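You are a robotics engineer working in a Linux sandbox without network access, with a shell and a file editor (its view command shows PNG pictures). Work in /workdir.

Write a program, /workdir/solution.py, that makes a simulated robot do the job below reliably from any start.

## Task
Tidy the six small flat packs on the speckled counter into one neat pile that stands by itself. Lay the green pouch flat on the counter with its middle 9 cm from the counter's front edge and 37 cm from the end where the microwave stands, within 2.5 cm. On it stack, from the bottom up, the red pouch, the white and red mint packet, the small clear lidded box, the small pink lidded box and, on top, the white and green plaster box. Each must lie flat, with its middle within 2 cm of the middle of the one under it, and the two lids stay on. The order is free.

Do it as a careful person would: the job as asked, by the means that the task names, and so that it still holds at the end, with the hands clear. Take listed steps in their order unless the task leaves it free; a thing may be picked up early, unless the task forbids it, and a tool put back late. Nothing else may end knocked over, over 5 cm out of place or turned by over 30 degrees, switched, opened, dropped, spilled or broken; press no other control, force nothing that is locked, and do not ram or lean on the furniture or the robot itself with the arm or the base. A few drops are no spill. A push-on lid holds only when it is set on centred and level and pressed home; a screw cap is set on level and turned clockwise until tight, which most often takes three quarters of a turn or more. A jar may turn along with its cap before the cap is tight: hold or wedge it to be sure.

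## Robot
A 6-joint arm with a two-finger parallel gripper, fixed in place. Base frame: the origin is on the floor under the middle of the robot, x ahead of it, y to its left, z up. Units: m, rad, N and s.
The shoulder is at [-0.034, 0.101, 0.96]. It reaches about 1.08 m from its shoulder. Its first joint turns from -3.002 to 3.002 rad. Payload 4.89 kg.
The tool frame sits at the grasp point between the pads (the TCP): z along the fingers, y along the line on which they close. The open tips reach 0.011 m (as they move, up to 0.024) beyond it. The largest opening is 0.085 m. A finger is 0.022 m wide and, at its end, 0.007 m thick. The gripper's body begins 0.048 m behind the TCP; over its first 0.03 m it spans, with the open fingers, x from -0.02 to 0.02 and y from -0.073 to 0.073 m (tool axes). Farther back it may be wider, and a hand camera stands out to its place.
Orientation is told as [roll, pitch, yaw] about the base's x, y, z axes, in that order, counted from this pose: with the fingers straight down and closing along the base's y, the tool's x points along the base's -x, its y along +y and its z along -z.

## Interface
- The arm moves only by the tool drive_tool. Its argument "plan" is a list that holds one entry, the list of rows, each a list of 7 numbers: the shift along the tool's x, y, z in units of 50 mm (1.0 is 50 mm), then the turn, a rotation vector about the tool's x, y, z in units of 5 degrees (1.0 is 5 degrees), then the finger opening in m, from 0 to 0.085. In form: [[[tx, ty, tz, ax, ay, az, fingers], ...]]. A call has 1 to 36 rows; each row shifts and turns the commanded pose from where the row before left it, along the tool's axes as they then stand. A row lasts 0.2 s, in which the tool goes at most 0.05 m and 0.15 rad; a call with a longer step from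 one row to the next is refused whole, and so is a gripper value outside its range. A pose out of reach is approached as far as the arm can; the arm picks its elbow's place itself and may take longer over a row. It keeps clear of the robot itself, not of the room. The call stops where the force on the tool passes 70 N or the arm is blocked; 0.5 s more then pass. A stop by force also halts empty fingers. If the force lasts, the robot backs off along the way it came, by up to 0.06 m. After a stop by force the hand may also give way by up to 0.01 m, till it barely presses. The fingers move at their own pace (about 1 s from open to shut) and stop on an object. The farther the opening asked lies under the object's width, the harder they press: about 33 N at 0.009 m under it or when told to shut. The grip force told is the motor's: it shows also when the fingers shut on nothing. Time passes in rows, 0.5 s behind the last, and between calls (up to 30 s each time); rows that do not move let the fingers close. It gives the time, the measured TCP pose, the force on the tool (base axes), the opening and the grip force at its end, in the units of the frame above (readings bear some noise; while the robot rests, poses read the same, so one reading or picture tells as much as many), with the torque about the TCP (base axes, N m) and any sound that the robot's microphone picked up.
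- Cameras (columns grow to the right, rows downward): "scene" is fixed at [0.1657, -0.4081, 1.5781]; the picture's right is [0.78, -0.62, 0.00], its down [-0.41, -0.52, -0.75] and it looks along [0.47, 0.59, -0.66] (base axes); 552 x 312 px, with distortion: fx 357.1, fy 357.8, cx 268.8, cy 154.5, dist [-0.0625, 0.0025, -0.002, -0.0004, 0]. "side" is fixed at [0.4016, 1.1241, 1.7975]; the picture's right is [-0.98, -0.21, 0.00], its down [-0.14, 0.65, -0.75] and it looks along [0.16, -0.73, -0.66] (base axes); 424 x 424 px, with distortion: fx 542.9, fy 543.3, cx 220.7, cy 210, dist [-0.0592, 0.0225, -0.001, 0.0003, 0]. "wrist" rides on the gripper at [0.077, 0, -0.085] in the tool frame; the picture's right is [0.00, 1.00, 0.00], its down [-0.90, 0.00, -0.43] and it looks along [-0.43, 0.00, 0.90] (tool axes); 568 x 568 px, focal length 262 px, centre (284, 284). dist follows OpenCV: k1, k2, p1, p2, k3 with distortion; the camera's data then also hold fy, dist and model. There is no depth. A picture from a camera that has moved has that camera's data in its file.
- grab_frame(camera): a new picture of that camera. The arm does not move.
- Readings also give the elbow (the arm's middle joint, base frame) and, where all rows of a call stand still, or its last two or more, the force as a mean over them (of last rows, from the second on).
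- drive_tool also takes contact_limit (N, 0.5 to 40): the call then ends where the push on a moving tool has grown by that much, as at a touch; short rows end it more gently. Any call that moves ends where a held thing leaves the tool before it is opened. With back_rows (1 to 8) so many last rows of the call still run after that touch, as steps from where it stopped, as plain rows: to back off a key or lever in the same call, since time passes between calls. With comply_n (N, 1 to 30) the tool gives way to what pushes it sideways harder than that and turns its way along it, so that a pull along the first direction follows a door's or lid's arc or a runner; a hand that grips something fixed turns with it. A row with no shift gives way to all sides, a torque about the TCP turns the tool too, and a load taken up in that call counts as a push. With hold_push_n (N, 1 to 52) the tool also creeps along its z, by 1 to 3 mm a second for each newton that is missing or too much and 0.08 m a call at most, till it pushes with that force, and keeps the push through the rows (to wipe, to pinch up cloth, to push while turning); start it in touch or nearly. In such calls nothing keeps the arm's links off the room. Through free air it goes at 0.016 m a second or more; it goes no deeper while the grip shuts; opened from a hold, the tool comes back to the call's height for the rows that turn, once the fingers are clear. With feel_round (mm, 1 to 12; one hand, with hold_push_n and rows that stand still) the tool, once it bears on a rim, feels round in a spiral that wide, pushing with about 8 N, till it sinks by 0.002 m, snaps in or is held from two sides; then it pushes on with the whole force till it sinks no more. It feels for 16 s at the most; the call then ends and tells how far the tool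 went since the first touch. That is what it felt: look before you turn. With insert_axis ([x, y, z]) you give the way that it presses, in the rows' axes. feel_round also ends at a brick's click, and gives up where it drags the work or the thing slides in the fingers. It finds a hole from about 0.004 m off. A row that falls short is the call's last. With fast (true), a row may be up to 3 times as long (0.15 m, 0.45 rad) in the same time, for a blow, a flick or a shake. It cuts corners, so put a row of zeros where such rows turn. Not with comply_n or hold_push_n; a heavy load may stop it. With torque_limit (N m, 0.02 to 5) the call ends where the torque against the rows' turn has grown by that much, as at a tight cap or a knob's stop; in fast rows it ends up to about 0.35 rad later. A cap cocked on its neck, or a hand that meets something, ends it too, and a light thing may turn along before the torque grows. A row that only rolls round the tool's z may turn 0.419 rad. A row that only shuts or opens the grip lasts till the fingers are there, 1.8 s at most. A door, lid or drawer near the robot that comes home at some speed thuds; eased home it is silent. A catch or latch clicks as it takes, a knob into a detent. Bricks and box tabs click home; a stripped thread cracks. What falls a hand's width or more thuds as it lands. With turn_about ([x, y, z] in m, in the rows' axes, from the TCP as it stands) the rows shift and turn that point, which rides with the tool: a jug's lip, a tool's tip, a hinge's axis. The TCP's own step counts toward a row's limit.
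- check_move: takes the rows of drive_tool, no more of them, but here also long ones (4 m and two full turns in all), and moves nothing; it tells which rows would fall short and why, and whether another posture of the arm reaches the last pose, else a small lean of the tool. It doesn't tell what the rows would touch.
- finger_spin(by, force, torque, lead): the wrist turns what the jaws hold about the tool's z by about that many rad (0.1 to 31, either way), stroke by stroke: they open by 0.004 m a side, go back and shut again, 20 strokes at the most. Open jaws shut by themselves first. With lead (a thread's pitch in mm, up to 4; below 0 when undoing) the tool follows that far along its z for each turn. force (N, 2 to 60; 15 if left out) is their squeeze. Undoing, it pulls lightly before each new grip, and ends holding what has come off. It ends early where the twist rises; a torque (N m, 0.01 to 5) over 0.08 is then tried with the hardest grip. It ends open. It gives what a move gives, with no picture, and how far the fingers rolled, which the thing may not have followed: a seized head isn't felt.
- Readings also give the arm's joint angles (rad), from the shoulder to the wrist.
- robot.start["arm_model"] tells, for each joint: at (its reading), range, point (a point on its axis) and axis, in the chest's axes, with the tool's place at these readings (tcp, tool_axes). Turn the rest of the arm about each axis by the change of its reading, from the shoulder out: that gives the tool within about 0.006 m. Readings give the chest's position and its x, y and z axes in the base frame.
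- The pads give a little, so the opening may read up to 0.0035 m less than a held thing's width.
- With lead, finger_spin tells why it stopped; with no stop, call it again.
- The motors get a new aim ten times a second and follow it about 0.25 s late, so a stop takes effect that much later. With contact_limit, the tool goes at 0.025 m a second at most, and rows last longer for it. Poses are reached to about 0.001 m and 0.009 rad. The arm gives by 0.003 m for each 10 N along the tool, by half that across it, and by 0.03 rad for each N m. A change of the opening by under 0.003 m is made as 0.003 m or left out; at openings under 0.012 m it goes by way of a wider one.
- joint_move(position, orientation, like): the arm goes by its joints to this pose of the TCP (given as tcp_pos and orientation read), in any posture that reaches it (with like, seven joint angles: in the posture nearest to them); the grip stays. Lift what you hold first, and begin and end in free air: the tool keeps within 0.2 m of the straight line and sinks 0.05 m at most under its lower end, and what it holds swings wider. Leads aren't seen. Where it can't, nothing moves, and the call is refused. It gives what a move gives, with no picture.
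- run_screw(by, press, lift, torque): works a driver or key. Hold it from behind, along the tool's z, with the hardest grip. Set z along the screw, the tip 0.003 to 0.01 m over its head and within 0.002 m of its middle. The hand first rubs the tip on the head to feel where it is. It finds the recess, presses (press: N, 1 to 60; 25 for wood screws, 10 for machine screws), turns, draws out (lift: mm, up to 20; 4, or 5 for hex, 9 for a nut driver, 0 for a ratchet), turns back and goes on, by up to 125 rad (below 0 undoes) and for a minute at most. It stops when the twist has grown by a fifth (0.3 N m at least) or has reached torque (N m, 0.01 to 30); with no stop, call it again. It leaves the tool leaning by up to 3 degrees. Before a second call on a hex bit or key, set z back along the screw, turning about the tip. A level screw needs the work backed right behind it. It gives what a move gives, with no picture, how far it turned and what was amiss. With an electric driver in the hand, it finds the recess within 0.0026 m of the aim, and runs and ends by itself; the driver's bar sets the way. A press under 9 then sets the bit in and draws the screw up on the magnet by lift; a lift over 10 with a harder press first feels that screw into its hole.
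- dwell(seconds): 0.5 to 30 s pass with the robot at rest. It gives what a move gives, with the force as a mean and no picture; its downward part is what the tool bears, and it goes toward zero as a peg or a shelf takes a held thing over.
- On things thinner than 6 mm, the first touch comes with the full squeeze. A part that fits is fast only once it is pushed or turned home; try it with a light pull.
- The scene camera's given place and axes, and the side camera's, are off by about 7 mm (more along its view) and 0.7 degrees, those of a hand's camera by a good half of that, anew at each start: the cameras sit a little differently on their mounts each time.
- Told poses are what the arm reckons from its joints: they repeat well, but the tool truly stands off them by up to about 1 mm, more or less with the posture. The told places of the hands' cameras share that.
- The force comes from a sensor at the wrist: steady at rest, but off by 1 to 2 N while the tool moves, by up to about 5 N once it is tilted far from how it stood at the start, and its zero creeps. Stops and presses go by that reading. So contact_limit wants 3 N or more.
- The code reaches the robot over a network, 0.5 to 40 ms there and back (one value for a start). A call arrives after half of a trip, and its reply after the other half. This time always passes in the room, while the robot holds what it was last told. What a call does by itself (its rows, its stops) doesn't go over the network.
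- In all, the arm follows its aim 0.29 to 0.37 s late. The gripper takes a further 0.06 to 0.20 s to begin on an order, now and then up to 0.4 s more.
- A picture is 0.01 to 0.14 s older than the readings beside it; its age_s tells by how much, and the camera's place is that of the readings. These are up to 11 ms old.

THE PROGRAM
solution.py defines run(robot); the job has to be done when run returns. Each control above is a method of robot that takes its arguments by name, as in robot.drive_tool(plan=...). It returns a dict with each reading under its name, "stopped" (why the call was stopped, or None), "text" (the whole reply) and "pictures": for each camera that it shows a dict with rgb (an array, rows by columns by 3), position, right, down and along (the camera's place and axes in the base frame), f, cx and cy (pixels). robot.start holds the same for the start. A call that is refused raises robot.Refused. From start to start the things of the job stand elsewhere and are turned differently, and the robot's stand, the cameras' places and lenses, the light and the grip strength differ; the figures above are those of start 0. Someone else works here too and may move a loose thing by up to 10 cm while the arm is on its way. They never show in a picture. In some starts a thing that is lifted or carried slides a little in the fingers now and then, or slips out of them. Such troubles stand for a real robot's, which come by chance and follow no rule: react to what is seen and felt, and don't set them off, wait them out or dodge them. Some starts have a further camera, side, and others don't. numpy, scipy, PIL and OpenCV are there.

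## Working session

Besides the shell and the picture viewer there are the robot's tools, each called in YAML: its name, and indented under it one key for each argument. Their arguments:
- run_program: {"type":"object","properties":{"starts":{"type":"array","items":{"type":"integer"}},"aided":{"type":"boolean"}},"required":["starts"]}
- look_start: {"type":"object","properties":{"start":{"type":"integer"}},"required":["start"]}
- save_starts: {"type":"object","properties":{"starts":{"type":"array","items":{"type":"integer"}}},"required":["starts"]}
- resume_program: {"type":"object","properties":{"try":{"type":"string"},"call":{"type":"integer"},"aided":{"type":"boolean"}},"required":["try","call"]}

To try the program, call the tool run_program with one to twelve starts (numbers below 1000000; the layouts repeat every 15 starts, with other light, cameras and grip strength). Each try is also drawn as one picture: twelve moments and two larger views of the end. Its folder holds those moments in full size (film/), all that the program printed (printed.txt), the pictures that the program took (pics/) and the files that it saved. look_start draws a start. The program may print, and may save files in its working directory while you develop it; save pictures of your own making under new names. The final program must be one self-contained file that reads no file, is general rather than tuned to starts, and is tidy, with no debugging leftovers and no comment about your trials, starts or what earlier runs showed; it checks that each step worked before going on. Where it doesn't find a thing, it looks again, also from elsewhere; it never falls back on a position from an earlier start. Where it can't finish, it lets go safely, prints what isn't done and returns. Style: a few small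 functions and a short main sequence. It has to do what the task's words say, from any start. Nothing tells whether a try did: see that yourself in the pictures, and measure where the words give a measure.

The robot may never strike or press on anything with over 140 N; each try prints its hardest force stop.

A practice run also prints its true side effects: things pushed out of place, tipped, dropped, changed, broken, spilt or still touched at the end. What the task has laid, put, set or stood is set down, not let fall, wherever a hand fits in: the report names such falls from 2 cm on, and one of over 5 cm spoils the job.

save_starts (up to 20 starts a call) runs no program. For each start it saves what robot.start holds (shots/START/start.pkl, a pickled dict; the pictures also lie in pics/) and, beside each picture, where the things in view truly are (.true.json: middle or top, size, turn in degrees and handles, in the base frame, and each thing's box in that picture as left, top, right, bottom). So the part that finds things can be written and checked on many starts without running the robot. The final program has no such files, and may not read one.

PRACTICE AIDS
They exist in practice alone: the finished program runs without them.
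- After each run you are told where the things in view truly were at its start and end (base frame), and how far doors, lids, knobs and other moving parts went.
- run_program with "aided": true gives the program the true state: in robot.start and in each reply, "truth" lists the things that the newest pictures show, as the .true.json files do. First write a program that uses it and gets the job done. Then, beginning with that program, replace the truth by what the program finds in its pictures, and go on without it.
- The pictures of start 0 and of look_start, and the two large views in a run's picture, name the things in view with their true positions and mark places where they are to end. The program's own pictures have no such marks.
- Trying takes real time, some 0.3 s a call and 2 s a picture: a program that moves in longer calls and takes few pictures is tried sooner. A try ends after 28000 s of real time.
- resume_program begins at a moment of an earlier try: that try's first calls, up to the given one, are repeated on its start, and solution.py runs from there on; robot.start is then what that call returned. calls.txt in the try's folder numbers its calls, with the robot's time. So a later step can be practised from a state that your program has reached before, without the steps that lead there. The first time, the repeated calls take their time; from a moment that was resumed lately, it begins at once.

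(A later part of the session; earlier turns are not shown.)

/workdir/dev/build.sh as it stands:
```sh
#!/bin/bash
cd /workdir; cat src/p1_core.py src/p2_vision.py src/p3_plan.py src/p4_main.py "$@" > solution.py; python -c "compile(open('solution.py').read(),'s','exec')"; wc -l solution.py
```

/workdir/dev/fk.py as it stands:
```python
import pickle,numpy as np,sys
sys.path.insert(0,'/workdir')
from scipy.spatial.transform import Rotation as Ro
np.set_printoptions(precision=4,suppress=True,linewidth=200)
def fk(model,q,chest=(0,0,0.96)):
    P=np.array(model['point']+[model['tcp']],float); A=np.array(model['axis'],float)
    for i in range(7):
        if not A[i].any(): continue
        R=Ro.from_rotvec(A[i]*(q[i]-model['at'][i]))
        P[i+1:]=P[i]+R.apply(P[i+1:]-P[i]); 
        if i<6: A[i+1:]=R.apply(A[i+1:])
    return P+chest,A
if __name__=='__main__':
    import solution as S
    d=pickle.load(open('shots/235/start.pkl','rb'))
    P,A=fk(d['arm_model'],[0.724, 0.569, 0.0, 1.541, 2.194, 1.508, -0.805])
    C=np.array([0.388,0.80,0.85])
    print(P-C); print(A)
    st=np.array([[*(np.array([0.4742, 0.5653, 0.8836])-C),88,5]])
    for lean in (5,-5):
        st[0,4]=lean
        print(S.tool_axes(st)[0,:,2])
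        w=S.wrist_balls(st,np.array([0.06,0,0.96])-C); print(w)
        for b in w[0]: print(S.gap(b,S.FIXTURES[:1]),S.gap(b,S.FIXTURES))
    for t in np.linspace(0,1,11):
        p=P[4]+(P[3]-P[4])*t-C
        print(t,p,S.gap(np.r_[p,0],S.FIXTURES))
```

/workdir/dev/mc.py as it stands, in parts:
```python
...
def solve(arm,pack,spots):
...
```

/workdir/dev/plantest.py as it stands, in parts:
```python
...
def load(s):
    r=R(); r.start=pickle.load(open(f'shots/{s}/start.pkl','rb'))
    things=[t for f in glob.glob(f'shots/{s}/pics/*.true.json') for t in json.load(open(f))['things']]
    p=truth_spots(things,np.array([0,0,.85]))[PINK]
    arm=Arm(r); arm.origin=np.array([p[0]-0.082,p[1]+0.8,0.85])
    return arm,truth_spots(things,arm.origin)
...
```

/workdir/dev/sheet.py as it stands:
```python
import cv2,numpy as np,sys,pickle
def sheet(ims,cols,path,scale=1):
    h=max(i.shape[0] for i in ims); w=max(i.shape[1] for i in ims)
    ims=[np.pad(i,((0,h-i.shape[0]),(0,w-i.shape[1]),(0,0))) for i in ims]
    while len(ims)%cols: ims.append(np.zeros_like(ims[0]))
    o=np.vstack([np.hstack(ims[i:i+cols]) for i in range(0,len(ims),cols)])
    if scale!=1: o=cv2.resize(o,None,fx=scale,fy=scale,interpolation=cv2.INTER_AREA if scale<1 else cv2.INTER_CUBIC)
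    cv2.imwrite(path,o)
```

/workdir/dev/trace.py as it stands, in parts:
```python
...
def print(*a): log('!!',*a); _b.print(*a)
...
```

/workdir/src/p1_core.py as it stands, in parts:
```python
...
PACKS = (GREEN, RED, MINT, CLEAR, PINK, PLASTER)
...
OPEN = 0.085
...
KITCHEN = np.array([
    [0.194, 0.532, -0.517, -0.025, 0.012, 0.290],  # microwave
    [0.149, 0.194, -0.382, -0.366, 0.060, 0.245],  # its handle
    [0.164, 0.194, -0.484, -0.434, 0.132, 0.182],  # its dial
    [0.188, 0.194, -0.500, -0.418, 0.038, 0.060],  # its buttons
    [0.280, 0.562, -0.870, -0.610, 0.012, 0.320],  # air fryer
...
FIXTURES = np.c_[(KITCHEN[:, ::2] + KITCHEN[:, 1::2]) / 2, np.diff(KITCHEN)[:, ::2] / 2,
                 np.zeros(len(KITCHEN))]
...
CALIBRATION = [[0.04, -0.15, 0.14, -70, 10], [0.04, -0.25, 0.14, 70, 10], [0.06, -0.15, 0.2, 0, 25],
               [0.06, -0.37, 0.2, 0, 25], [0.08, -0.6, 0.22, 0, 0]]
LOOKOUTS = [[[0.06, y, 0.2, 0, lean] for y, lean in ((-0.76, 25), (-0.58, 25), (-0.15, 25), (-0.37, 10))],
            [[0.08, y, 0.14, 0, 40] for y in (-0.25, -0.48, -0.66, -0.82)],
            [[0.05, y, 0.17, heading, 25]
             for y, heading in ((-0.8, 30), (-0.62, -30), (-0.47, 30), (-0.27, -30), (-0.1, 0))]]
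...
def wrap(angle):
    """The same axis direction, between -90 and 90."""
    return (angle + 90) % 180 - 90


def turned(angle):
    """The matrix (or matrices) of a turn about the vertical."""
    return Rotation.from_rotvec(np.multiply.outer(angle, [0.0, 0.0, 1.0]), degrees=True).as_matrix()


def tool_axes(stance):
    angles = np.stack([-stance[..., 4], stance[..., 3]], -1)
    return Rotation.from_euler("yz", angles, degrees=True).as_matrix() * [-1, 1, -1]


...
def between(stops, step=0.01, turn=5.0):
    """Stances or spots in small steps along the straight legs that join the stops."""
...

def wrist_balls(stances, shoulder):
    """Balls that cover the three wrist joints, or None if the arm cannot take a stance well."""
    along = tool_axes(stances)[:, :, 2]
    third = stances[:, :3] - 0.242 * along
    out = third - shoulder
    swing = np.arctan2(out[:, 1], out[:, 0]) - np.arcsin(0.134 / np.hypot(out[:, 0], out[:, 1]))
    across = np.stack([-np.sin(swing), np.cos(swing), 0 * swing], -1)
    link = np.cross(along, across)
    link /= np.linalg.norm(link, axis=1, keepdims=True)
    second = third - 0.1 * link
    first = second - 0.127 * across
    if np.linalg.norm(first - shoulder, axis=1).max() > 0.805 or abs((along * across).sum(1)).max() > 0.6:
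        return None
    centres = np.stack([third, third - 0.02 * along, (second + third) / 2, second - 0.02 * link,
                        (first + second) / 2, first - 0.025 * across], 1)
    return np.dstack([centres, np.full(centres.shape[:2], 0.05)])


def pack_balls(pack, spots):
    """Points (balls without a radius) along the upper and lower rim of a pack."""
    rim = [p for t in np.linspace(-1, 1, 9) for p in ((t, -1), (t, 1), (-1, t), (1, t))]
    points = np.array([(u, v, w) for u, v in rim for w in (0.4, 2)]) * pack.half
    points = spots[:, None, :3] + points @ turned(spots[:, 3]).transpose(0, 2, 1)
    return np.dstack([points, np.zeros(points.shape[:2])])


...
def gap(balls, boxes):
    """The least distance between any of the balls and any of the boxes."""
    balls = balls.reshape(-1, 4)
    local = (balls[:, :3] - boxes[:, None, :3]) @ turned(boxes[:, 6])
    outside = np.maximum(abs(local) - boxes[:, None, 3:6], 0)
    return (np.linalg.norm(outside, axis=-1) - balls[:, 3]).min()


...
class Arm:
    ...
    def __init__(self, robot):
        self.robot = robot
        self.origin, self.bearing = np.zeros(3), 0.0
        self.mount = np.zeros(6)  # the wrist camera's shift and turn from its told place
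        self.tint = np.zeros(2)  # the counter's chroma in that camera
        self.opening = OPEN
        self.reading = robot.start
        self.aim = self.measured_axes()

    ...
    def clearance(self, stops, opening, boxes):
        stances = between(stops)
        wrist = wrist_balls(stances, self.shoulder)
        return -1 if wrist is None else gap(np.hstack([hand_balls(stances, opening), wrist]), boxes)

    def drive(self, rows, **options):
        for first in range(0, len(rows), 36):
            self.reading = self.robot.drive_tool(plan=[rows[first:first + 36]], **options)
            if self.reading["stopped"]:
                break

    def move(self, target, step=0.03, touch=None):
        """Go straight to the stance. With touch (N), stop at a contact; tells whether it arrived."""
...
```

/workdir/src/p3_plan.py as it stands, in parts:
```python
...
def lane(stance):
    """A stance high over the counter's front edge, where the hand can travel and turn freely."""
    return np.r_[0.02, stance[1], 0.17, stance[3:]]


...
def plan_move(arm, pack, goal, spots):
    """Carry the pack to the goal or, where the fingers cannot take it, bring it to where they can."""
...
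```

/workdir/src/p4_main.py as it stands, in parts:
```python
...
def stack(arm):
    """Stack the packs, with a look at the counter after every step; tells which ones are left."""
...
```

```bash
cd /workdir; cat runs/027_start235/pics/147_side.json; cat > dev/t34.py <<'E'
import sys;sys.path.insert(0,'dev')
from fk import *
import json,cv2, solution as S
d=pickle.load(open('shots/235/start.pkl','rb'))
P,A=fk(d['arm_model'],[0.724, 0.569, 0.0, 1.541, 2.194, 1.508, -0.805])
C=np.array([0.388,0.80,0.85])
ims=[]
for n in ('146_scene','147_side'):
    j=json.load(open(f'runs/027_start235/pics/{n}.json')); im=cv2.imread(f'runs/027_start235/pics/{n}.png')
    j=j.get('camera',j) if isinstance(j.get('camera'),dict) else j
    R=np.array([j['right'],j['down'],j['along']]).T; o=np.array(j['position']); k=6
    def pj(X):
        q=(np.atleast_2d(X)-o)@R; n=q[:,:2]/q[:,2:]; r2=(n**2).sum(1,keepdims=True); dd=j.get('dist',[0,0])
        return (n*(1+dd[0]*r2+dd[1]*r2**2)*j['f']+[j['cx'],j['cy']])*k,q[:,2]
    im=cv2.resize(im,None,fx=k,fy=k,interpolation=cv2.INTER_CUBIC); im=(255*(im/255.)**0.7).astype(np.uint8)
    for a,b in zip(P[3:],P[4:]):
        u,_=pj([a,b]); cv2.line(im,tuple(u[0].astype(int)),tuple(u[1].astype(int)),(0,0,255),1)
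    u,z=pj(P[4]+0.025*A[4]); cv2.circle(im,tuple(u[0].astype(int)),int(0.05/z[0]*j['f']*k),(0,255,255),1)
    for box in S.KITCHEN[:3]:
        V=np.array([[x,y,z] for x in box[:2] for y in box[2:4] for z in box[4:]])+C; u,_=pj(V)
        for a in range(8):
            for b in (1,2,4):
                if not a&b: cv2.line(im,tuple(u[a].astype(int)),tuple(u[a|b].astype(int)),(0,255,0),1)
    c=pj(P[4])[0][0].astype(int); ims.append(im[max(0,c[1]-350):max(0,c[1]-350)+800,max(0,c[0]-400):max(0,c[0]-400)+800])
cv2.imwrite('v/a.png',np.hstack(ims))
E
python dev/t34.py
```

```text
{"position": [0.234, 1.2636, 1.8901], "right": [-0.9817, -0.1906, 0.0], "down": [-0.1374, 0.708, -0.6928], "along": [0.132, -0.6801, -0.7212], "f": 520.4, "cx": 220.7, "cy": 210.0, "fy": 520.7, "dist": [-0.0592, 0.0225, -0.001, 0.0003, 0], "model": "radial", "age_s": 0.053}
```

View /workdir/v/a.png

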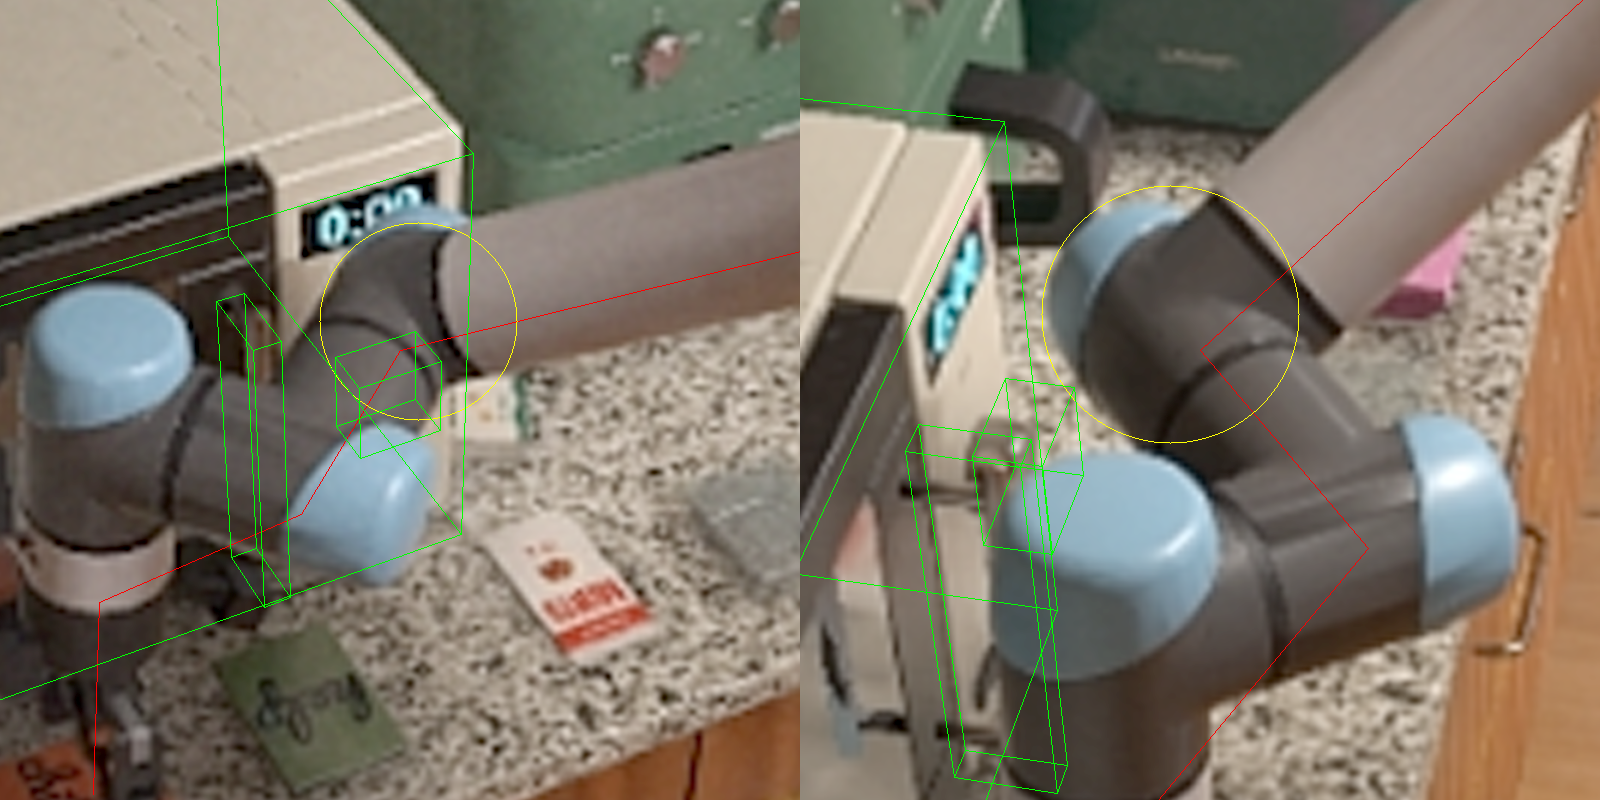

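```bash
cd /workdir; cat dev/plantest.py; echo ------; cat dev/mc.py; echo -----; cat dev/data.py | head -60
```

```text
import json,pickle,glob,time,sys
exec(open('src/p1_core.py').read()+open('src/p3_plan.py').read())
np.set_printoptions(precision=3,suppress=True,linewidth=200)
def truth_spots(things,origin):
    out={}
    for t in things:
        if 'size' not in t or 'centre' not in t: continue
        c=np.array(t['centre'])-origin; n=t['name']
        pack={'kelp pouch':GREEN,'chilli pouch':RED,'mint packet':MINT,'plaster box':PLASTER}.get(n)
        if pack: out[pack]=np.r_[c[:2],max(0,round(c[2]-pack.height/2,3)),wrap(t['yaw']+90)]
        if n=='food box lid':
            pack=CLEAR if t['size'][0]>0.088 else PINK
            out[pack]=np.r_[c[:2],max(0,round(c[2]+0.004-pack.height,3)),wrap(t['yaw'])]
    return out
class R: pass
def load(s):
    r=R(); r.start=pickle.load(open(f'shots/{s}/start.pkl','rb'))
    things=[t for f in glob.glob(f'shots/{s}/pics/*.true.json') for t in json.load(open(f))['things']]
    p=truth_spots(things,np.array([0,0,.85]))[PINK]
    arm=Arm(r); arm.origin=np.array([p[0]-0.082,p[1]+0.8,0.85])
    return arm,truth_spots(things,arm.origin)
if __name__=='__main__':
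  for s in range(15):
    arm,spots=load(s); z=0; print('start',s,arm.origin)
    for pack in PACKS:
        goal=np.r_[PILE,z,0]; t=time.time()
        q,goal=next_move(arm,PACKS[PACKS.index(pack):],spots); assert q==pack; p=plan_move(arm,pack,goal,spots)
        if p is None or isinstance(p,Slide) or p.grip[4]>5 or p.way[0][2]-p.squeeze[2]>0.016: print('  ',pack.name,spots[pack],type(p).__name__,p and ((p.start,p.end-p.start) if isinstance(p,Slide) else (p.grip,p.span,round(p.way[0][2]-p.squeeze[2],3))),round(time.time()-t,2))
        spots[pack]=goal; z+=pack.height
------
import sys; sys.path.insert(0,'/workdir/dev')
from plantest import *
import collections
def settle(pack,spot,spots):
    z=max((s[2]+p.height for p,s in overlapping(pack,spot,spots).items()),default=0); return np.r_[spot[:2],z,wrap(spot[3])]
def solve(arm,pack,spots):
    spots=dict(spots); hist=[]
    for _ in range(8):
        left=PACKS[PACKS.index(pack):]
        try:
            q,goal=next_move(arm,list(left),spots); p=plan_move(arm,q,goal,spots)
        except Setback as e: return hist+['FAIL '+str(e)+str(spots[pack])]
        hist.append(type(p).__name__+('' if q==pack else ':'+q.name))
        if isinstance(p,Carry):
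            if q==pack: return hist
            spots[q]=goal
        elif isinstance(p,Slide):
            t=p.end[3]-p.start[3]; s=spots[q]
            spots[q]=np.r_[p.end[:2]-(turned(t)@(p.start[:3]-s[:3]))[:2],0,wrap(s[3]+t)]
        else:
            d=(p.end-p.start)[:2]; L=np.linalg.norm(d); d/=L; s=spots[q].copy(); hist[-1]+=f'{L-0.015-q.height/2:.2f}'
            while overlapping(q,s,spots,0): s[:2]+=0.001*d
            s[2]=0; spots[q]=s
    return hist+['FAIL loop']
def flatten(arm,pack,spots):
    for _ in range(3):
        p=plan_move(arm,pack,pack.goal,spots)
        if isinstance(p,Carry): return p
        t=p.end[3]-p.start[3]; s=spots[pack]
        spots[pack]=np.r_[p.end[:2]-(turned(t)@(p.start[:3]-s[:3]))[:2],0,wrap(s[3]+t)]
if __name__=='__main__':
  rng=np.random.default_rng(int(sys.argv[2])); C=collections.Counter()
  for s in range(int(sys.argv[2]),15,2):
    arm,spots=load(s)
    for pack in PACKS:
        if sys.argv[1]=='move':
            n=0
            while n<8:
                a=rng.uniform(0,7); r=rng.uniform(0.03,0.1); t=spots[pack]+[r*np.cos(a),r*np.sin(a),0,0]
                B=pack_balls(pack,t[None])
                if overlapping(pack,t,spots,0.003) or gap(B,FIXTURES)<0.003 or B[...,0].min()<0 or B[...,1].max()>0: continue
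                n+=1; t0=time.time(); h=solve(arm,pack,spots|{pack:t}); C[' '.join(x[:5] for x in h)]+=1
                if 'FAIL' in h[-1] or time.time()-t0>8: print(s,pack.name,t,h,round(time.time()-t0),flush=True)
        else:
            p=flatten(arm,pack,spots); turn=90*(p.span!=pack.width)
            for st in between(p.way,0.015,20):
                t=np.r_[st[:2]+(turned(st[3])@turned(-p.grip[3])@(spots[pack]-p.squeeze[:4])[:3])[:2],0,st[3]-turn]
                if not overlapping(pack,t,spots,0.03): continue
                t=settle(pack,t,spots); t0=time.time(); h=solve(arm,pack,spots|{pack:t}); C[' '.join(x[:5] for x in h)]+=1
                if 'FAIL' in h[-1] or time.time()-t0>8 or any(x.startswith('Shove') and float(x[5:9])>0.065 for x in h): print(s,pack.name,t,h,round(time.time()-t0),flush=True)
        spots[pack]=pack.goal
  print(C)
-----
import glob,pickle,cv2,numpy as np,sys
sys.path.insert(0,'/workdir/dev')
from sheet import sheet
RUNS=sorted(glob.glob('/workdir/runs/01[12]_start*'),key=lambda p:int(p.split('start')[1]))
def shots(run,decode=True):
    S=pickle.load(open(run+'/shots.pkl','rb'))
    if int(run.split('/')[-1][:3])<=12:
        for s in S:
            s['origin']=s['origin']-[0.012,0,0]; s['stance'][0]+=0.012; s['truth']={k:v+[0.012,0,0,0] for k,v in s['truth'].items()}
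    if decode:
        for s in S: s['rgb']=cv2.imdecode(s['rgb'],1)
    return S
```

```bash
cd /workdir; cat > dev/t35.py <<'E'
import sys; sys.path.insert(0,'/workdir/dev')
from plantest import *
def joints(stances, shoulder):
    along = tool_axes(stances)[:, :, 2]
    third = stances[:, :3] - 0.242 * along
    out = third - shoulder
    swing = np.arctan2(out[:, 1], out[:, 0]) - np.arcsin(0.134 / np.hypot(out[:, 0], out[:, 1]))
    across = np.stack([-np.sin(swing), np.cos(swing), 0 * swing], -1)
    link = np.cross(along, across); link /= np.linalg.norm(link, axis=1, keepdims=True)
    second = third - 0.1 * link
    first = second - 0.127 * across
    return np.stack([stances[:,:3]-0.16*along,third,second,first],1)
def gaps(arm,stops):
    J=joints(between(stops),arm.shoulder)
    return np.array([gap(np.c_[J[:,i],np.zeros(len(J))],FIXTURES) for i in range(4)])
for s in range(15):
    arm,spots=load(s); print('start',s,arm.origin, 'look',gaps(arm,np.array(LOOKOUTS[0],float)),'cal',gaps(arm,np.array(CALIBRATION,float)),'more',gaps(arm,np.array(LOOKOUTS[1],float)),gaps(arm,np.array(LOOKOUTS[2],float)))
    for pack in PACKS:
        for _ in range(3):
            p=plan_move(arm,pack,pack.goal,spots)
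            if isinstance(p,Carry):
                g=gaps(arm,[lane(p.hover),p.hover,p.grip,*p.way,p.place])
                if g.min()<0.1: print('   ',pack.name,'carry',p.grip,g)
                break
            g=gaps(arm,[lane(p.hover),p.hover,p.start,p.end])
            if g.min()<0.1: print('   ',pack.name,'slide',p.start,g)
            t=p.end[3]-p.start[3]; sp=spots[pack]
            spots[pack]=np.r_[p.end[:2]-(turned(t)@(p.start[:3]-sp[:3]))[:2],0,wrap(sp[3]+t)]
        spots[pack]=pack.goal
E
python dev/t35.py
```

```text
start 0 [0.538 0.6   0.85 ] look [0.162 0.23  0.288 0.247] cal [0.158 0.19  0.254 0.205] more [0.136 0.208 0.256 0.241] [0.157 0.228 0.279 0.242]
    green pouch carry [  0.093  -0.087   0.016 -90.      5.   ] [0.074 0.083 0.18  0.115]
    red pouch carry [  0.085  -0.242   0.016 -90.      5.   ] [0.074 0.084 0.18  0.109]
    mint packet carry [ 0.057 -0.49   0.021  0.     5.   ] [0.074 0.087 0.181 0.195]
    clear box carry [ 0.081 -0.67   0.033  0.     5.   ] [0.074 0.097 0.185 0.203]
    pink box carry [ 0.081 -0.8    0.029  0.     5.   ] [0.074 0.117 0.191 0.177]
    plaster box carry [ 0.202 -0.588  0.016 45.     5.   ] [0.077 0.086 0.123 0.182]
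start 1 [0.588 0.6   0.85 ] look [0.162 0.23  0.288 0.252] cal [0.158 0.19  0.255 0.21 ] more [0.136 0.208 0.255 0.246] [0.157 0.228 0.277 0.247]
    green pouch carry [  0.109  -0.092   0.016 -90.      5.   ] [0.074 0.083 0.171 0.107]
    red pouch carry [  0.09   -0.247   0.016 -90.      5.   ] [0.074 0.084 0.18  0.109]
    mint packet slide [ 0.144 -0.486  0.033  0.    30.   ] [0.1   0.153 0.228 0.264]
    mint packet carry [ 0.119 -0.486  0.022  0.    15.   ] [0.086 0.128 0.209 0.225]
    clear box carry [ 0.081 -0.67   0.033  0.     5.   ] [0.074 0.097 0.185 0.205]
    pink box carry [ 0.081 -0.8    0.029  0.     5.   ] [0.074 0.117 0.189 0.173]
    plaster box carry [  0.208  -0.689   0.023 -25.     25.   ] [0.091 0.15  0.194 0.172]
start 2 [0.538 0.6   0.85 ] look [0.162 0.23  0.288 0.247] cal [0.158 0.19  0.254 0.205] more [0.136 0.208 0.256 0.241] [0.157 0.228 0.279 0.242]
    green pouch carry [  0.058  -0.105   0.016 -90.      5.   ] [0.074 0.083 0.18  0.147]
    red pouch carry [  0.064  -0.24    0.016 -90.      5.   ] [0.074 0.084 0.18  0.127]
    mint packet carry [ 0.103 -0.556  0.021  0.     5.   ] [0.074 0.087 0.181 0.195]
    clear box carry [ 0.081 -0.67   0.033  0.     5.   ] [0.074 0.097 0.185 0.203]
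    pink box carry [ 0.081 -0.8    0.029  0.     5.   ] [0.074 0.117 0.191 0.177]
    plaster box slide [ 0.127 -0.471  0.043 20.    20.   ] [0.089 0.144 0.217 0.262]
    plaster box carry [ 0.129 -0.499  0.022  3.    15.   ] [0.078 0.123 0.2   0.244]
start 3 [0.538 0.55  0.85 ] look [0.162 0.23  0.289 0.256] cal [0.158 0.19  0.258 0.213] more [0.136 0.208 0.258 0.253] [0.157 0.228 0.28  0.251]
    green pouch carry [  0.091  -0.09    0.016 -90.      5.   ] [0.074 0.083 0.181 0.126]
    red pouch carry [  0.098  -0.226   0.016 -90.      5.   ] [0.074 0.084 0.181 0.105]
    mint packet carry [ 0.058 -0.545  0.021  0.     5.   ] [0.074 0.087 0.182 0.205]
    clear box carry [ 0.081 -0.67   0.033  0.     5.   ] [0.074 0.097 0.186 0.214]
    pink box carry [ 0.081 -0.8    0.029  0.     5.   ] [0.074 0.117 0.194 0.183]
    plaster box carry [  0.203  -0.649   0.021 -55.      5.   ] [0.078 0.084 0.128 0.189]
start 4 [0.638 0.6   0.85 ] look [0.162 0.23  0.288 0.256] cal [0.158 0.19  0.256 0.214] more [0.136 0.208 0.253 0.251] [0.157 0.228 0.276 0.252]
    green pouch carry [  0.067  -0.05    0.016 -90.      5.   ] [0.074 0.083 0.18  0.142]
    red pouch carry [  0.08   -0.197   0.016 -90.      5.   ] [0.074 0.084 0.18  0.118]
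    mint packet carry [ 0.045 -0.49   0.021  0.     5.   ] [0.074 0.087 0.181 0.198]
    clear box carry [ 0.081 -0.67   0.033  0.     5.   ] [0.074 0.097 0.185 0.206]
    pink box carry [ 0.081 -0.8    0.029  0.     5.   ] [0.074 0.117 0.187 0.169]
    plaster box carry [  0.212  -0.612   0.021 -17.      5.   ] [0.078 0.088 0.123 0.176]
start 5 [0.638 0.55  0.85 ] look [0.162 0.23  0.289 0.264] cal [0.158 0.19  0.26  0.222] more [0.136 0.208 0.255 0.262] [0.157 0.228 0.278 0.26 ]
    green pouch carry [  0.082  -0.054   0.016 -90.      5.   ] [0.074 0.083 0.181 0.138]
    red pouch carry [  0.109  -0.193   0.016 -90.      5.   ] [0.074 0.084 0.179 0.103]
    mint packet carry [ 0.176 -0.713  0.022  0.    15.   ] [0.082 0.136 0.21  0.147]
    clear box carry [ 0.081 -0.67   0.033  0.     5.   ] [0.074 0.097 0.186 0.215]
    pink box carry [ 0.081 -0.8    0.029  0.     5.   ] [0.074 0.117 0.19  0.175]
    plaster box slide [ 0.236 -0.603  0.042  0.    10.   ] [0.072 0.086 0.114 0.186]
    plaster box carry [ 0.208 -0.604  0.021 63.     5.   ] [0.078 0.081 0.121 0.182]
start 6 [0.538 0.6   0.85 ] look [0.162 0.23  0.288 0.247] cal [0.158 0.19  0.254 0.205] more [0.136 0.208 0.256 0.241] [0.157 0.228 0.279 0.242]
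    green pouch carry [  0.096  -0.054   0.016 -90.      5.   ] [0.074 0.083 0.18  0.106]
    red pouch carry [  0.109  -0.238   0.016 -90.      5.   ] [0.074 0.084 0.174 0.086]
    mint packet carry [ 0.083 -0.478  0.021  0.     5.   ] [0.074 0.087 0.181 0.195]
    clear box carry [ 0.081 -0.67   0.033  0.     5.   ] [0.074 0.097 0.185 0.203]
    pink box carry [ 0.081 -0.8    0.029  0.     5.   ] [0.074 0.117 0.191 0.177]
    plaster box carry [  0.201  -0.681   0.022 -28.     15.   ] [0.081 0.119 0.176 0.167]
start 7 [0.588 0.6   0.85 ] look [0.162 0.23  0.288 0.252] cal [0.158 0.19  0.255 0.21 ] more [0.136 0.208 0.255 0.246] [0.157 0.228 0.277 0.247]
    green pouch slide [ 0.136 -0.055  0.028  0.    10.   ] [0.085 0.1   0.184 0.116]
    green pouch carry [  0.079  -0.054   0.016 -90.      5.   ] [0.074 0.083 0.18  0.127]
    red pouch slide [ 0.123 -0.249  0.028  0.    10.   ] [0.098 0.113 0.182 0.121]
    red pouch carry [  0.096  -0.248   0.016 -90.      5.   ] [0.074 0.084 0.18  0.104]
    mint packet carry [ 0.036 -0.531  0.021  0.     5.   ] [0.074 0.087 0.181 0.197]
    clear box carry [ 0.081 -0.67   0.033  0.     5.   ] [0.074 0.097 0.185 0.205]
    pink box carry [ 0.081 -0.8    0.029  0.     5.   ] [0.074 0.117 0.189 0.173]
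    plaster box carry [  0.184  -0.72    0.023 -17.     25.   ] [0.096 0.159 0.225 0.161]
start 8 [0.588 0.6   0.85 ] look [0.162 0.23  0.288 0.252] cal [0.158 0.19  0.255 0.21 ] more [0.136 0.208 0.255 0.246] [0.157 0.228 0.277 0.247]
    green pouch carry [  0.089  -0.052   0.016 -90.      5.   ] [0.074 0.083 0.18  0.118]
    red pouch carry [  0.087  -0.204   0.016 -90.      5.   ] [0.074 0.084 0.18  0.107]
    mint packet carry [ 0.06  -0.539  0.021  0.     5.   ] [0.074 0.087 0.181 0.197]
    clear box carry [ 0.081 -0.67   0.033  0.     5.   ] [0.074 0.097 0.185 0.205]
    pink box carry [ 0.081 -0.8    0.029  0.     5.   ] [0.074 0.117 0.189 0.173]
    plaster box slide [ 0.234 -0.609  0.043  0.    20.   ] [0.093 0.101 0.153 0.194]
    plaster box carry [  0.209  -0.609   0.021 -11.      5.   ] [0.078 0.088 0.124 0.18 ]
start 9 [0.588 0.6   0.85 ] look [0.162 0.23  0.288 0.252] cal [0.158 0.19  0.255 0.21 ] more [0.136 0.208 0.255 0.246] [0.157 0.228 0.277 0.247]
    green pouch carry [  0.099  -0.054   0.016 -90.      5.   ] [0.074 0.083 0.179 0.109]
    red pouch slide [ 0.125 -0.207  0.028  0.    10.   ] [0.096 0.111 0.199 0.109]
    red pouch carry [  0.098  -0.206   0.016 -90.      5.   ] [0.074 0.084 0.18  0.097]
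    mint packet carry [ 0.051 -0.571  0.021  0.     5.   ] [0.074 0.087 0.181 0.197]
    clear box carry [ 0.081 -0.67   0.033  0.     5.   ] [0.074 0.097 0.185 0.205]
    pink box carry [ 0.081 -0.8    0.029  0.     5.   ] [0.074 0.117 0.189 0.173]
    plaster box carry [ 0.191 -0.606  0.021 88.     5.   ] [0.078 0.087 0.134 0.186]
start 10 [0.388 0.8   0.85 ] look [0.162 0.23  0.278 0.209] cal [0.158 0.19  0.229 0.16 ] more [0.136 0.208 0.253 0.182] [0.157 0.228 0.276 0.202]
    green pouch carry [  0.062  -0.079   0.016 -90.      5.   ] [0.074 0.083 0.17  0.087]
    red pouch slide [ 0.122 -0.21   0.029  0.    20.   ] [0.127 0.155 0.195 0.083]
    red pouch carry [ 0.097 -0.212  0.018 90.    15.   ] [0.097 0.097 0.131 0.071]
    mint packet carry [ 0.109 -0.547  0.021  0.     5.   ] [0.074 0.087 0.171 0.138]
    clear box carry [ 0.081 -0.67   0.033  0.     5.   ] [0.074 0.097 0.175 0.138]
    pink box carry [ 0.081 -0.8    0.029  0.     5.   ] [0.074 0.117 0.179 0.142]
    plaster box slide [ 0.244 -0.57   0.042 20.    40.   ] [0.099 0.143 0.205 0.143]
    plaster box carry [ 0.201 -0.594  0.021 62.     5.   ] [0.078 0.088 0.147 0.148]
start 11 [0.588 0.6   0.85 ] look [0.162 0.23  0.288 0.252] cal [0.158 0.19  0.255 0.21 ] more [0.136 0.208 0.255 0.246] [0.157 0.228 0.277 0.247]
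    green pouch carry [  0.074  -0.046   0.016 -90.      5.   ] [0.074 0.083 0.18  0.13 ]
    red pouch carry [  0.058  -0.182   0.016 -90.      5.   ] [0.074 0.084 0.18  0.134]
    mint packet carry [ 0.056 -0.501  0.021  0.     5.   ] [0.074 0.087 0.181 0.197]
    clear box carry [ 0.081 -0.67   0.033  0.     5.   ] [0.074 0.097 0.185 0.205]
    pink box carry [ 0.081 -0.8    0.029  0.     5.   ] [0.074 0.117 0.189 0.173]
    plaster box carry [ 0.211 -0.578  0.023 16.    25.   ] [0.092 0.12  0.175 0.202]
start 12 [0.588 0.6   0.85 ] look [0.162 0.23  0.288 0.252] cal [0.158 0.19  0.255 0.21 ] more [0.136 0.208 0.255 0.246] [0.157 0.228 0.277 0.247]
    green pouch slide [ 0.157 -0.047  0.029  0.    20.   ] [0.092 0.12  0.2   0.13 ]
    green pouch carry [  0.072  -0.046   0.016 -90.      5.   ] [0.074 0.083 0.18  0.132]
    red pouch slide [ 0.125 -0.203  0.028  0.    10.   ] [0.096 0.111 0.201 0.109]
    red pouch carry [  0.098  -0.202   0.016 -90.      5.   ] [0.074 0.084 0.18  0.098]
    mint packet carry [ 0.039 -0.473  0.021  0.     5.   ] [0.074 0.087 0.181 0.197]
    clear box carry [ 0.081 -0.67   0.033  0.     5.   ] [0.074 0.097 0.185 0.205]
    pink box carry [ 0.081 -0.8    0.029  0.     5.   ] [0.074 0.117 0.189 0.173]
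    plaster box carry [ 0.211 -0.615  0.021 53.     5.   ] [0.077 0.078 0.131 0.178]
start 13 [0.588 0.55  0.85 ] look [0.162 0.23  0.289 0.26 ] cal [0.158 0.19  0.259 0.218] more [0.136 0.208 0.256 0.258] [0.157 0.228 0.279 0.256]
    green pouch carry [  0.109  -0.074   0.016 -90.      5.   ] [0.074 0.083 0.173 0.112]
    red pouch carry [  0.091  -0.207   0.016 -90.      5.   ] [0.074 0.084 0.181 0.114]
    mint packet carry [ 0.047 -0.532  0.021  0.     5.   ] [0.074 0.087 0.182 0.206]
    clear box carry [ 0.081 -0.67   0.033  0.     5.   ] [0.074 0.097 0.186 0.214]
    pink box carry [ 0.081 -0.8    0.029  0.     5.   ] [0.074 0.117 0.192 0.179]
    plaster box slide [ 0.233 -0.578  0.042 40.    10.   ] [0.07  0.08  0.109 0.187]
    plaster box carry [ 0.211 -0.572  0.021 90.     5.   ] [0.069 0.07  0.096 0.175]
start 14 [0.588 0.55  0.85 ] look [0.162 0.23  0.289 0.26 ] cal [0.158 0.19  0.259 0.218] more [0.136 0.208 0.256 0.258] [0.157 0.228 0.279 0.256]
    green pouch carry [  0.107  -0.072   0.016 -90.      5.   ] [0.074 0.083 0.175 0.114]
    red pouch slide [ 0.139 -0.247  0.028  0.    10.   ] [0.082 0.097 0.174 0.115]
    red pouch carry [  0.082  -0.246   0.016 -90.      5.   ] [0.074 0.084 0.181 0.127]
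    mint packet carry [ 0.046 -0.488  0.021  0.     5.   ] [0.074 0.087 0.182 0.206]
    clear box carry [ 0.081 -0.67   0.033  0.     5.   ] [0.074 0.097 0.186 0.214]
    pink box carry [ 0.081 -0.8    0.029  0.     5.   ] [0.074 0.117 0.192 0.179]
    plaster box slide [ 0.193 -0.793  0.043  0.    20.   ] [0.093 0.134 0.169 0.121]
    plaster box carry [  0.163  -0.784   0.021 -33.      5.   ] [0.071 0.118 0.186 0.111]
```

```bash
cd /workdir; cp -r src dev/src_good2; python - <<'E'
p='src/p1_core.py'; s=open(p).read()
old=s[s.index('def wrist_balls'):s.index('def pack_balls')]
new='''def wrist_balls(stances, shoulder, berth):
    """Balls that cover the wrist joints and the forearm's end, or None if the arm cannot take a stance well."""
    along = tool_axes(stances)[:, :, 2]
    third = stances[:, :3] - 0.242 * along
    out = third - shoulder
    swing = np.arctan2(out[:, 1], out[:, 0]) - np.arcsin(0.134 / np.hypot(out[:, 0], out[:, 1]))
    across = np.stack([-np.sin(swing), np.cos(swing), 0 * swing], -1)
    link = np.cross(along, across)
    link /= np.linalg.norm(link, axis=1, keepdims=True)
    second = third - 0.1 * link
    first = second - 0.127 * across
    if np.linalg.norm(first - shoulder, axis=1).max() > 0.805 or abs((along * across).sum(1)).max() > 0.6:
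        return None
    centres = np.stack([third, (second + third) / 2, second, (first + second) / 2, first], 1)
    return np.dstack([centres, berth + np.tile([0.06, 0.06, 0.07, 0.06, 0.08], (len(stances), 1))])


'''
s=s.replace(old,new)
s=s.replace('''        self.opening = OPEN
        self.reading = robot.start
''','''        self.berth = 0.0  # extra room for the arm's links, which grows if they ever meet something
        self.opening = OPEN
        self.reading = robot.start
''')
s=s.replace("wrist_balls(stances, self.shoulder)","wrist_balls(stances, self.shoulder, self.berth)")
s=s.replace('''            if self.reading["stopped"]:
                break
''','''            if self.reading["stopped"]:
                self.berth += 0.015 * ("blocked" in self.reading["stopped"])
                break
''')
open(p,'w').write(s)
E
python dev/t35.py | grep -A12 -E "start (6|10|13) " | cut -c1-120; grep -h -o "stopped in row [0-9]*: [^;(]*" runs/*/log.txt | sed 's/row [0-9]*//; s/[0-9.]* N/N/' | sort | uniq -c | sort -rn | head
```

```text
start 6 [0.538 0.6   0.85 ] look [0.162 0.23  0.288 0.247] cal [0.158 0.19  0.254 0.205] more [0.136 0.208 0.256 0.241] 
    green pouch carry [  0.096  -0.054   0.016 -90.      5.   ] [0.074 0.083 0.18  0.106]
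    red pouch carry [  0.109  -0.238   0.016 -90.      5.   ] [0.074 0.084 0.174 0.086]
    mint packet carry [ 0.083 -0.478  0.021  0.     5.   ] [0.074 0.087 0.181 0.195]
    clear box carry [ 0.081 -0.67   0.033  0.     5.   ] [0.074 0.097 0.185 0.203]
    pink box carry [ 0.081 -0.8    0.029  0.     5.   ] [0.074 0.117 0.191 0.177]
    plaster box carry [  0.201  -0.681   0.022 -28.     15.   ] [0.081 0.119 0.176 0.167]
start 7 [0.588 0.6   0.85 ] look [0.162 0.23  0.288 0.252] cal [0.158 0.19  0.255 0.21 ] more [0.136 0.208 0.255 0.246] 
    green pouch slide [ 0.136 -0.055  0.028  0.    10.   ] [0.085 0.1   0.184 0.116]
    green pouch carry [  0.079  -0.054   0.016 -90.      5.   ] [0.074 0.083 0.18  0.127]
    red pouch slide [ 0.123 -0.249  0.028  0.    10.   ] [0.098 0.113 0.182 0.121]
    red pouch carry [  0.096  -0.248   0.016 -90.      5.   ] [0.074 0.084 0.18  0.104]
    mint packet carry [ 0.036 -0.531  0.021  0.     5.   ] [0.074 0.087 0.181 0.197]
--
start 10 [0.388 0.8   0.85 ] look [0.162 0.23  0.278 0.209] cal [0.158 0.19  0.229 0.16 ] more [0.136 0.208 0.253 0.182]
    green pouch carry [  0.062  -0.079   0.016 -90.      5.   ] [0.074 0.083 0.17  0.087]
    red pouch slide [ 0.114 -0.21   0.029  0.    20.   ] [0.135 0.163 0.202 0.09 ]
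    red pouch carry [  0.067  -0.208   0.018 -90.     15.   ] [0.104 0.126 0.191 0.086]
    mint packet carry [ 0.109 -0.547  0.021  0.     5.   ] [0.074 0.087 0.171 0.138]
    clear box carry [ 0.081 -0.67   0.033  0.     5.   ] [0.074 0.097 0.175 0.138]
    pink box carry [ 0.081 -0.8    0.029  0.     5.   ] [0.074 0.117 0.179 0.142]
    plaster box slide [ 0.244 -0.57   0.042 20.    40.   ] [0.099 0.143 0.205 0.143]
    plaster box carry [ 0.201 -0.594  0.021 62.     5.   ] [0.078 0.088 0.147 0.148]
start 11 [0.588 0.6   0.85 ] look [0.162 0.23  0.288 0.252] cal [0.158 0.19  0.255 0.21 ] more [0.136 0.208 0.255 0.246]
    green pouch carry [  0.074  -0.046   0.016 -90.      5.   ] [0.074 0.083 0.18  0.13 ]
    red pouch carry [  0.058  -0.182   0.016 -90.      5.   ] [0.074 0.084 0.18  0.134]
    mint packet carry [ 0.056 -0.501  0.021  0.     5.   ] [0.074 0.087 0.181 0.197]
--
start 13 [0.588 0.55  0.85 ] look [0.162 0.23  0.289 0.26 ] cal [0.158 0.19  0.259 0.218] more [0.136 0.208 0.256 0.258]
    green pouch carry [  0.109  -0.074   0.016 -90.      5.   ] [0.074 0.083 0.173 0.112]
    red pouch carry [  0.091  -0.207   0.016 -90.      5.   ] [0.074 0.084 0.181 0.114]
    mint packet carry [ 0.047 -0.532  0.021  0.     5.   ] [0.074 0.087 0.182 0.206]
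    clear box carry [ 0.081 -0.67   0.033  0.     5.   ] [0.074 0.097 0.186 0.214]
    pink box carry [ 0.081 -0.8    0.029  0.     5.   ] [0.074 0.117 0.192 0.179]
    plaster box slide [ 0.233 -0.578  0.042 40.    10.   ] [0.07  0.08  0.109 0.187]
    plaster box carry [ 0.181 -0.572  0.021 90.     5.   ] [0.07  0.077 0.121 0.199]
start 14 [0.588 0.55  0.85 ] look [0.162 0.23  0.289 0.26 ] cal [0.158 0.19  0.259 0.218] more [0.136 0.208 0.256 0.258]
    green pouch carry [  0.107  -0.072   0.016 -90.      5.   ] [0.074 0.083 0.175 0.114]
    red pouch slide [ 0.139 -0.247  0.028  0.    10.   ] [0.082 0.097 0.174 0.115]
    red pouch carry [  0.082  -0.246   0.016 -90.      5.   ] [0.074 0.084 0.181 0.127]
    mint packet carry [ 0.046 -0.488  0.021  0.     5.   ] [0.074 0.087 0.182 0.206]
     84 stopped in : the force on the tool changed by as much 
     52 stopped in : the held thing left the tool
     46 stopped in : the force on the tool changed by as much as was asked
      1 stopped in : the force on the tool changed by as much as was aske [ 0.1007 -0.4557  0.0479  2.      5.    ] [0.6, 0.5, 0.8]
      1 stopped in : the force on the tool changed by as much as was aske [ 0.0976 -0.4571  0.0483  1.      5.    ] [-1.6, 0.2, 0.1]
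      1 stopped in : the force on the tool changed by as much as was aske [ 0.0975 -0.4576  0.0482  1.      5.    ] [-2.9, 0.0, 1.1]
      1 stopped in : the force on the tool changed by as much as was aske [ 0.0972 -0.4571  0.0478  1.      5.    ] [-1.4, 0.1, 1.2]
      1 stopped in : the force on the tool changed by as much as was aske [ 0.0971 -0.4577  0.0482  1.      5.    ] [-1.0, 0.3, 1.2]
      1 stopped in : the force on the tool changed by as much as was aske [ 0.0966 -0.4576  0.0479  1.      5.    ] [-0.9, 0.1, 2.3]
      1 stopped in : the force on the tool changed by as much as was aske [ 0.0966 -0.4572  0.0479  1.      5.    ] [-0.4, -1.1, 2.2]
```

```bash
cd /workdir; (timeout 560 python dev/mc.py move 0 > v/mc0.txt 2>&1 &) ; timeout 560 python dev/mc.py move 1 > v/mc1.txt 2>&1; sleep 15; cut -c1-230 v/mc0.txt v/mc1.txt
```

```text
0 green pouch [  0.201  -0.14    0.    -90.   ] ['FAIL there is no way to take the green pouch[  0.201  -0.14    0.    -90.   ]'] 0
8 plaster box [  0.322  -0.562   0.    -11.   ] ['FAIL there is no way to take the plaster box[  0.322  -0.562   0.    -11.   ]'] 0
8 plaster box [  0.318  -0.567   0.    -11.   ] ['FAIL there is no way to take the plaster box[  0.318  -0.567   0.    -11.   ]'] 0
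10 green pouch [  0.184  -0.057   0.    -90.   ] ['FAIL there is no way to take the green pouch[  0.184  -0.057   0.    -90.   ]'] 0
12 green pouch [  0.252  -0.083   0.    -90.   ] ['FAIL there is no way to take the green pouch[  0.252  -0.083   0.    -90.   ]'] 0
12 red pouch [  0.214  -0.231   0.    -90.   ] ['FAIL there is no way to take the red pouch[  0.214  -0.231   0.    -90.   ]'] 0
14 red pouch [  0.222  -0.192   0.    -90.   ] ['FAIL there is no way to take the red pouch[  0.222  -0.192   0.    -90.   ]'] 0
Counter({'Carry': 250, 'Slide Carry': 127, 'FAIL ': 7})
3 green pouch [  0.18   -0.135   0.    -90.   ] ['FAIL there is no way to take the green pouch[  0.18   -0.135   0.    -90.   ]'] 0
5 mint packet [ 0.269 -0.719  0.     0.   ] ['FAIL there is no way to take the mint packet[ 0.269 -0.719  0.     0.   ]'] 1
5 mint packet [ 0.272 -0.687  0.     0.   ] ['FAIL there is no way to take the mint packet[ 0.272 -0.687  0.     0.   ]'] 1
5 mint packet [ 0.278 -0.689  0.     0.   ] ['FAIL there is no way to take the mint packet[ 0.278 -0.689  0.     0.   ]'] 1
7 green pouch [  0.226  -0.095   0.    -90.   ] ['FAIL there is no way to take the green pouch[  0.226  -0.095   0.    -90.   ]'] 0
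7 red pouch [  0.215  -0.266   0.    -90.   ] ['FAIL there is no way to take the red pouch[  0.215  -0.266   0.    -90.   ]'] 0
13 plaster box [  0.34   -0.566   0.    -90.   ] ['FAIL there is no way to take the plaster box[  0.34   -0.566   0.    -90.   ]'] 0
Counter({'Carry': 222, 'Slide Carry': 107, 'FAIL ': 7})
```

```bash
cd /workdir; sed -i "s#^exec(open('src/p1_core.py').read()+open('src/p3_plan.py').read())#import os; _D=os.environ.get('SRC','src'); exec(open(_D+'/p1_core.py').read()+open(_D+'/p3_plan.py').read())#" dev/plantest.py
(SRC=dev/src_good2 timeout 500 python dev/mc.py move 0 > v/mc0o.txt 2>&1 &) ; SRC=dev/src_good2 timeout 500 python dev/mc.py move 1 > v/mc1o.txt 2>&1; sleep 15; diff <(cut -c1-60 v/mc0.txt v/mc1.txt) <(cut -c1-60 v/mc0o.txt v/mc1o.txt)
```

```text
4d3
< 10 green pouch [  0.184  -0.057   0.    -90.   ] ['FAIL ther
8c7
< Counter({'Carry': 250, 'Slide Carry': 127, 'FAIL ': 7})
---
> Counter({'Carry': 252, 'Slide Carry': 126, 'FAIL ': 6})
```

```bash
cd /workdir; cat > dev/t36.py <<'E'
import sys; sys.path.insert(0,'/workdir/dev')
from mc import *
import collections
C=collections.Counter()
stands=[(0.388,0.8),(0.388,0.6),(0.438,0.7),(0.488,0.75),(0.338,0.8),(0.688,0.55),(0.638,0.7),(0.388,0.5)][int(sys.argv[1])::2]
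for stand in stands:
  for s in range(15):
    arm,spots=load(s); arm.origin[:2]=stand
    for pack in PACKS:
        t0=time.time(); h=solve(arm,pack,spots); C[stand,' '.join(x[:5] for x in h)]+=1
        if 'FAIL' in h[-1] or time.time()-t0>8: print(stand,s,pack.name,h,round(time.time()-t0),flush=True)
        spots[pack]=pack.goal
print(C)
E
(timeout 500 python dev/t36.py 0 > v/a0.txt 2>&1 &) ; timeout 500 python dev/t36.py 1 > v/a1.txt 2>&1; sleep 20; cut -c1-600 v/a0.txt v/a1.txt
```

```text
<string>:176: RuntimeWarning: invalid value encountered in arcsin
Counter({((0.638, 0.7), 'Carry'): 66, ((0.438, 0.7), 'Carry'): 63, ((0.388, 0.8), 'Carry'): 57, ((0.338, 0.8), 'Carry'): 52, ((0.338, 0.8), 'Slide Carry'): 38, ((0.388, 0.8), 'Slide Carry'): 33, ((0.438, 0.7), 'Slide Carry'): 27, ((0.638, 0.7), 'Slide Carry'): 24})
Counter({((0.388, 0.6), 'Carry'): 66, ((0.688, 0.55), 'Carry'): 66, ((0.388, 0.5), 'Carry'): 66, ((0.488, 0.75), 'Carry'): 63, ((0.488, 0.75), 'Slide Carry'): 27, ((0.388, 0.6), 'Slide Carry'): 24, ((0.688, 0.55), 'Slide Carry'): 24, ((0.388, 0.5), 'Slide Carry'): 24})
```

```bash
cd /workdir; python - <<'E'
p='src/p1_core.py'; s=open(p).read()
s=s.replace('''    out = third - shoulder
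    swing = np.arctan2(out[:, 1], out[:, 0]) - np.arcsin(0.134 / np.hypot(out[:, 0], out[:, 1]))
''','''    out = (third - shoulder) @ [1, 1j, 0]
    if abs(out).min() < 0.18:
        return None
    swing = np.angle(out) - np.arcsin(0.134 / abs(out))
''')
s=s.replace('"""Balls that cover the wrist joints and the forearm\'s end, or None if the arm cannot take a stance well."""','"""Balls that cover the wrist and the forearm\'s end, or None if the arm cannot take a stance well."""')
open(p,'w').write(s)
E
python dev/t35.py | grep -A9 -E "start (10) " | cut -c1-120; dev/build.sh dev/trace.py
```

```text
start 10 [0.388 0.8   0.85 ] look [0.162 0.23  0.278 0.209] cal [0.158 0.19  0.229 0.16 ] more [0.136 0.208 0.253 0.182]
    green pouch carry [  0.062  -0.079   0.016 -90.      5.   ] [0.074 0.083 0.17  0.087]
    red pouch slide [ 0.114 -0.21   0.029  0.    20.   ] [0.135 0.163 0.202 0.09 ]
    red pouch carry [  0.067  -0.208   0.018 -90.     15.   ] [0.104 0.126 0.191 0.086]
    mint packet carry [ 0.109 -0.547  0.021  0.     5.   ] [0.074 0.087 0.171 0.138]
    clear box carry [ 0.081 -0.67   0.033  0.     5.   ] [0.074 0.097 0.175 0.138]
    pink box carry [ 0.081 -0.8    0.029  0.     5.   ] [0.074 0.117 0.179 0.142]
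    plaster box slide [ 0.244 -0.57   0.042 20.    40.   ] [0.099 0.143 0.205 0.143]
    plaster box carry [ 0.201 -0.594  0.021 62.     5.   ] [0.078 0.088 0.147 0.148]
start 11 [0.588 0.6   0.85 ] look [0.162 0.23  0.288 0.252] cal [0.158 0.19  0.255 0.21 ] more [0.136 0.208 0.255 0.246]
992 solution.py
```

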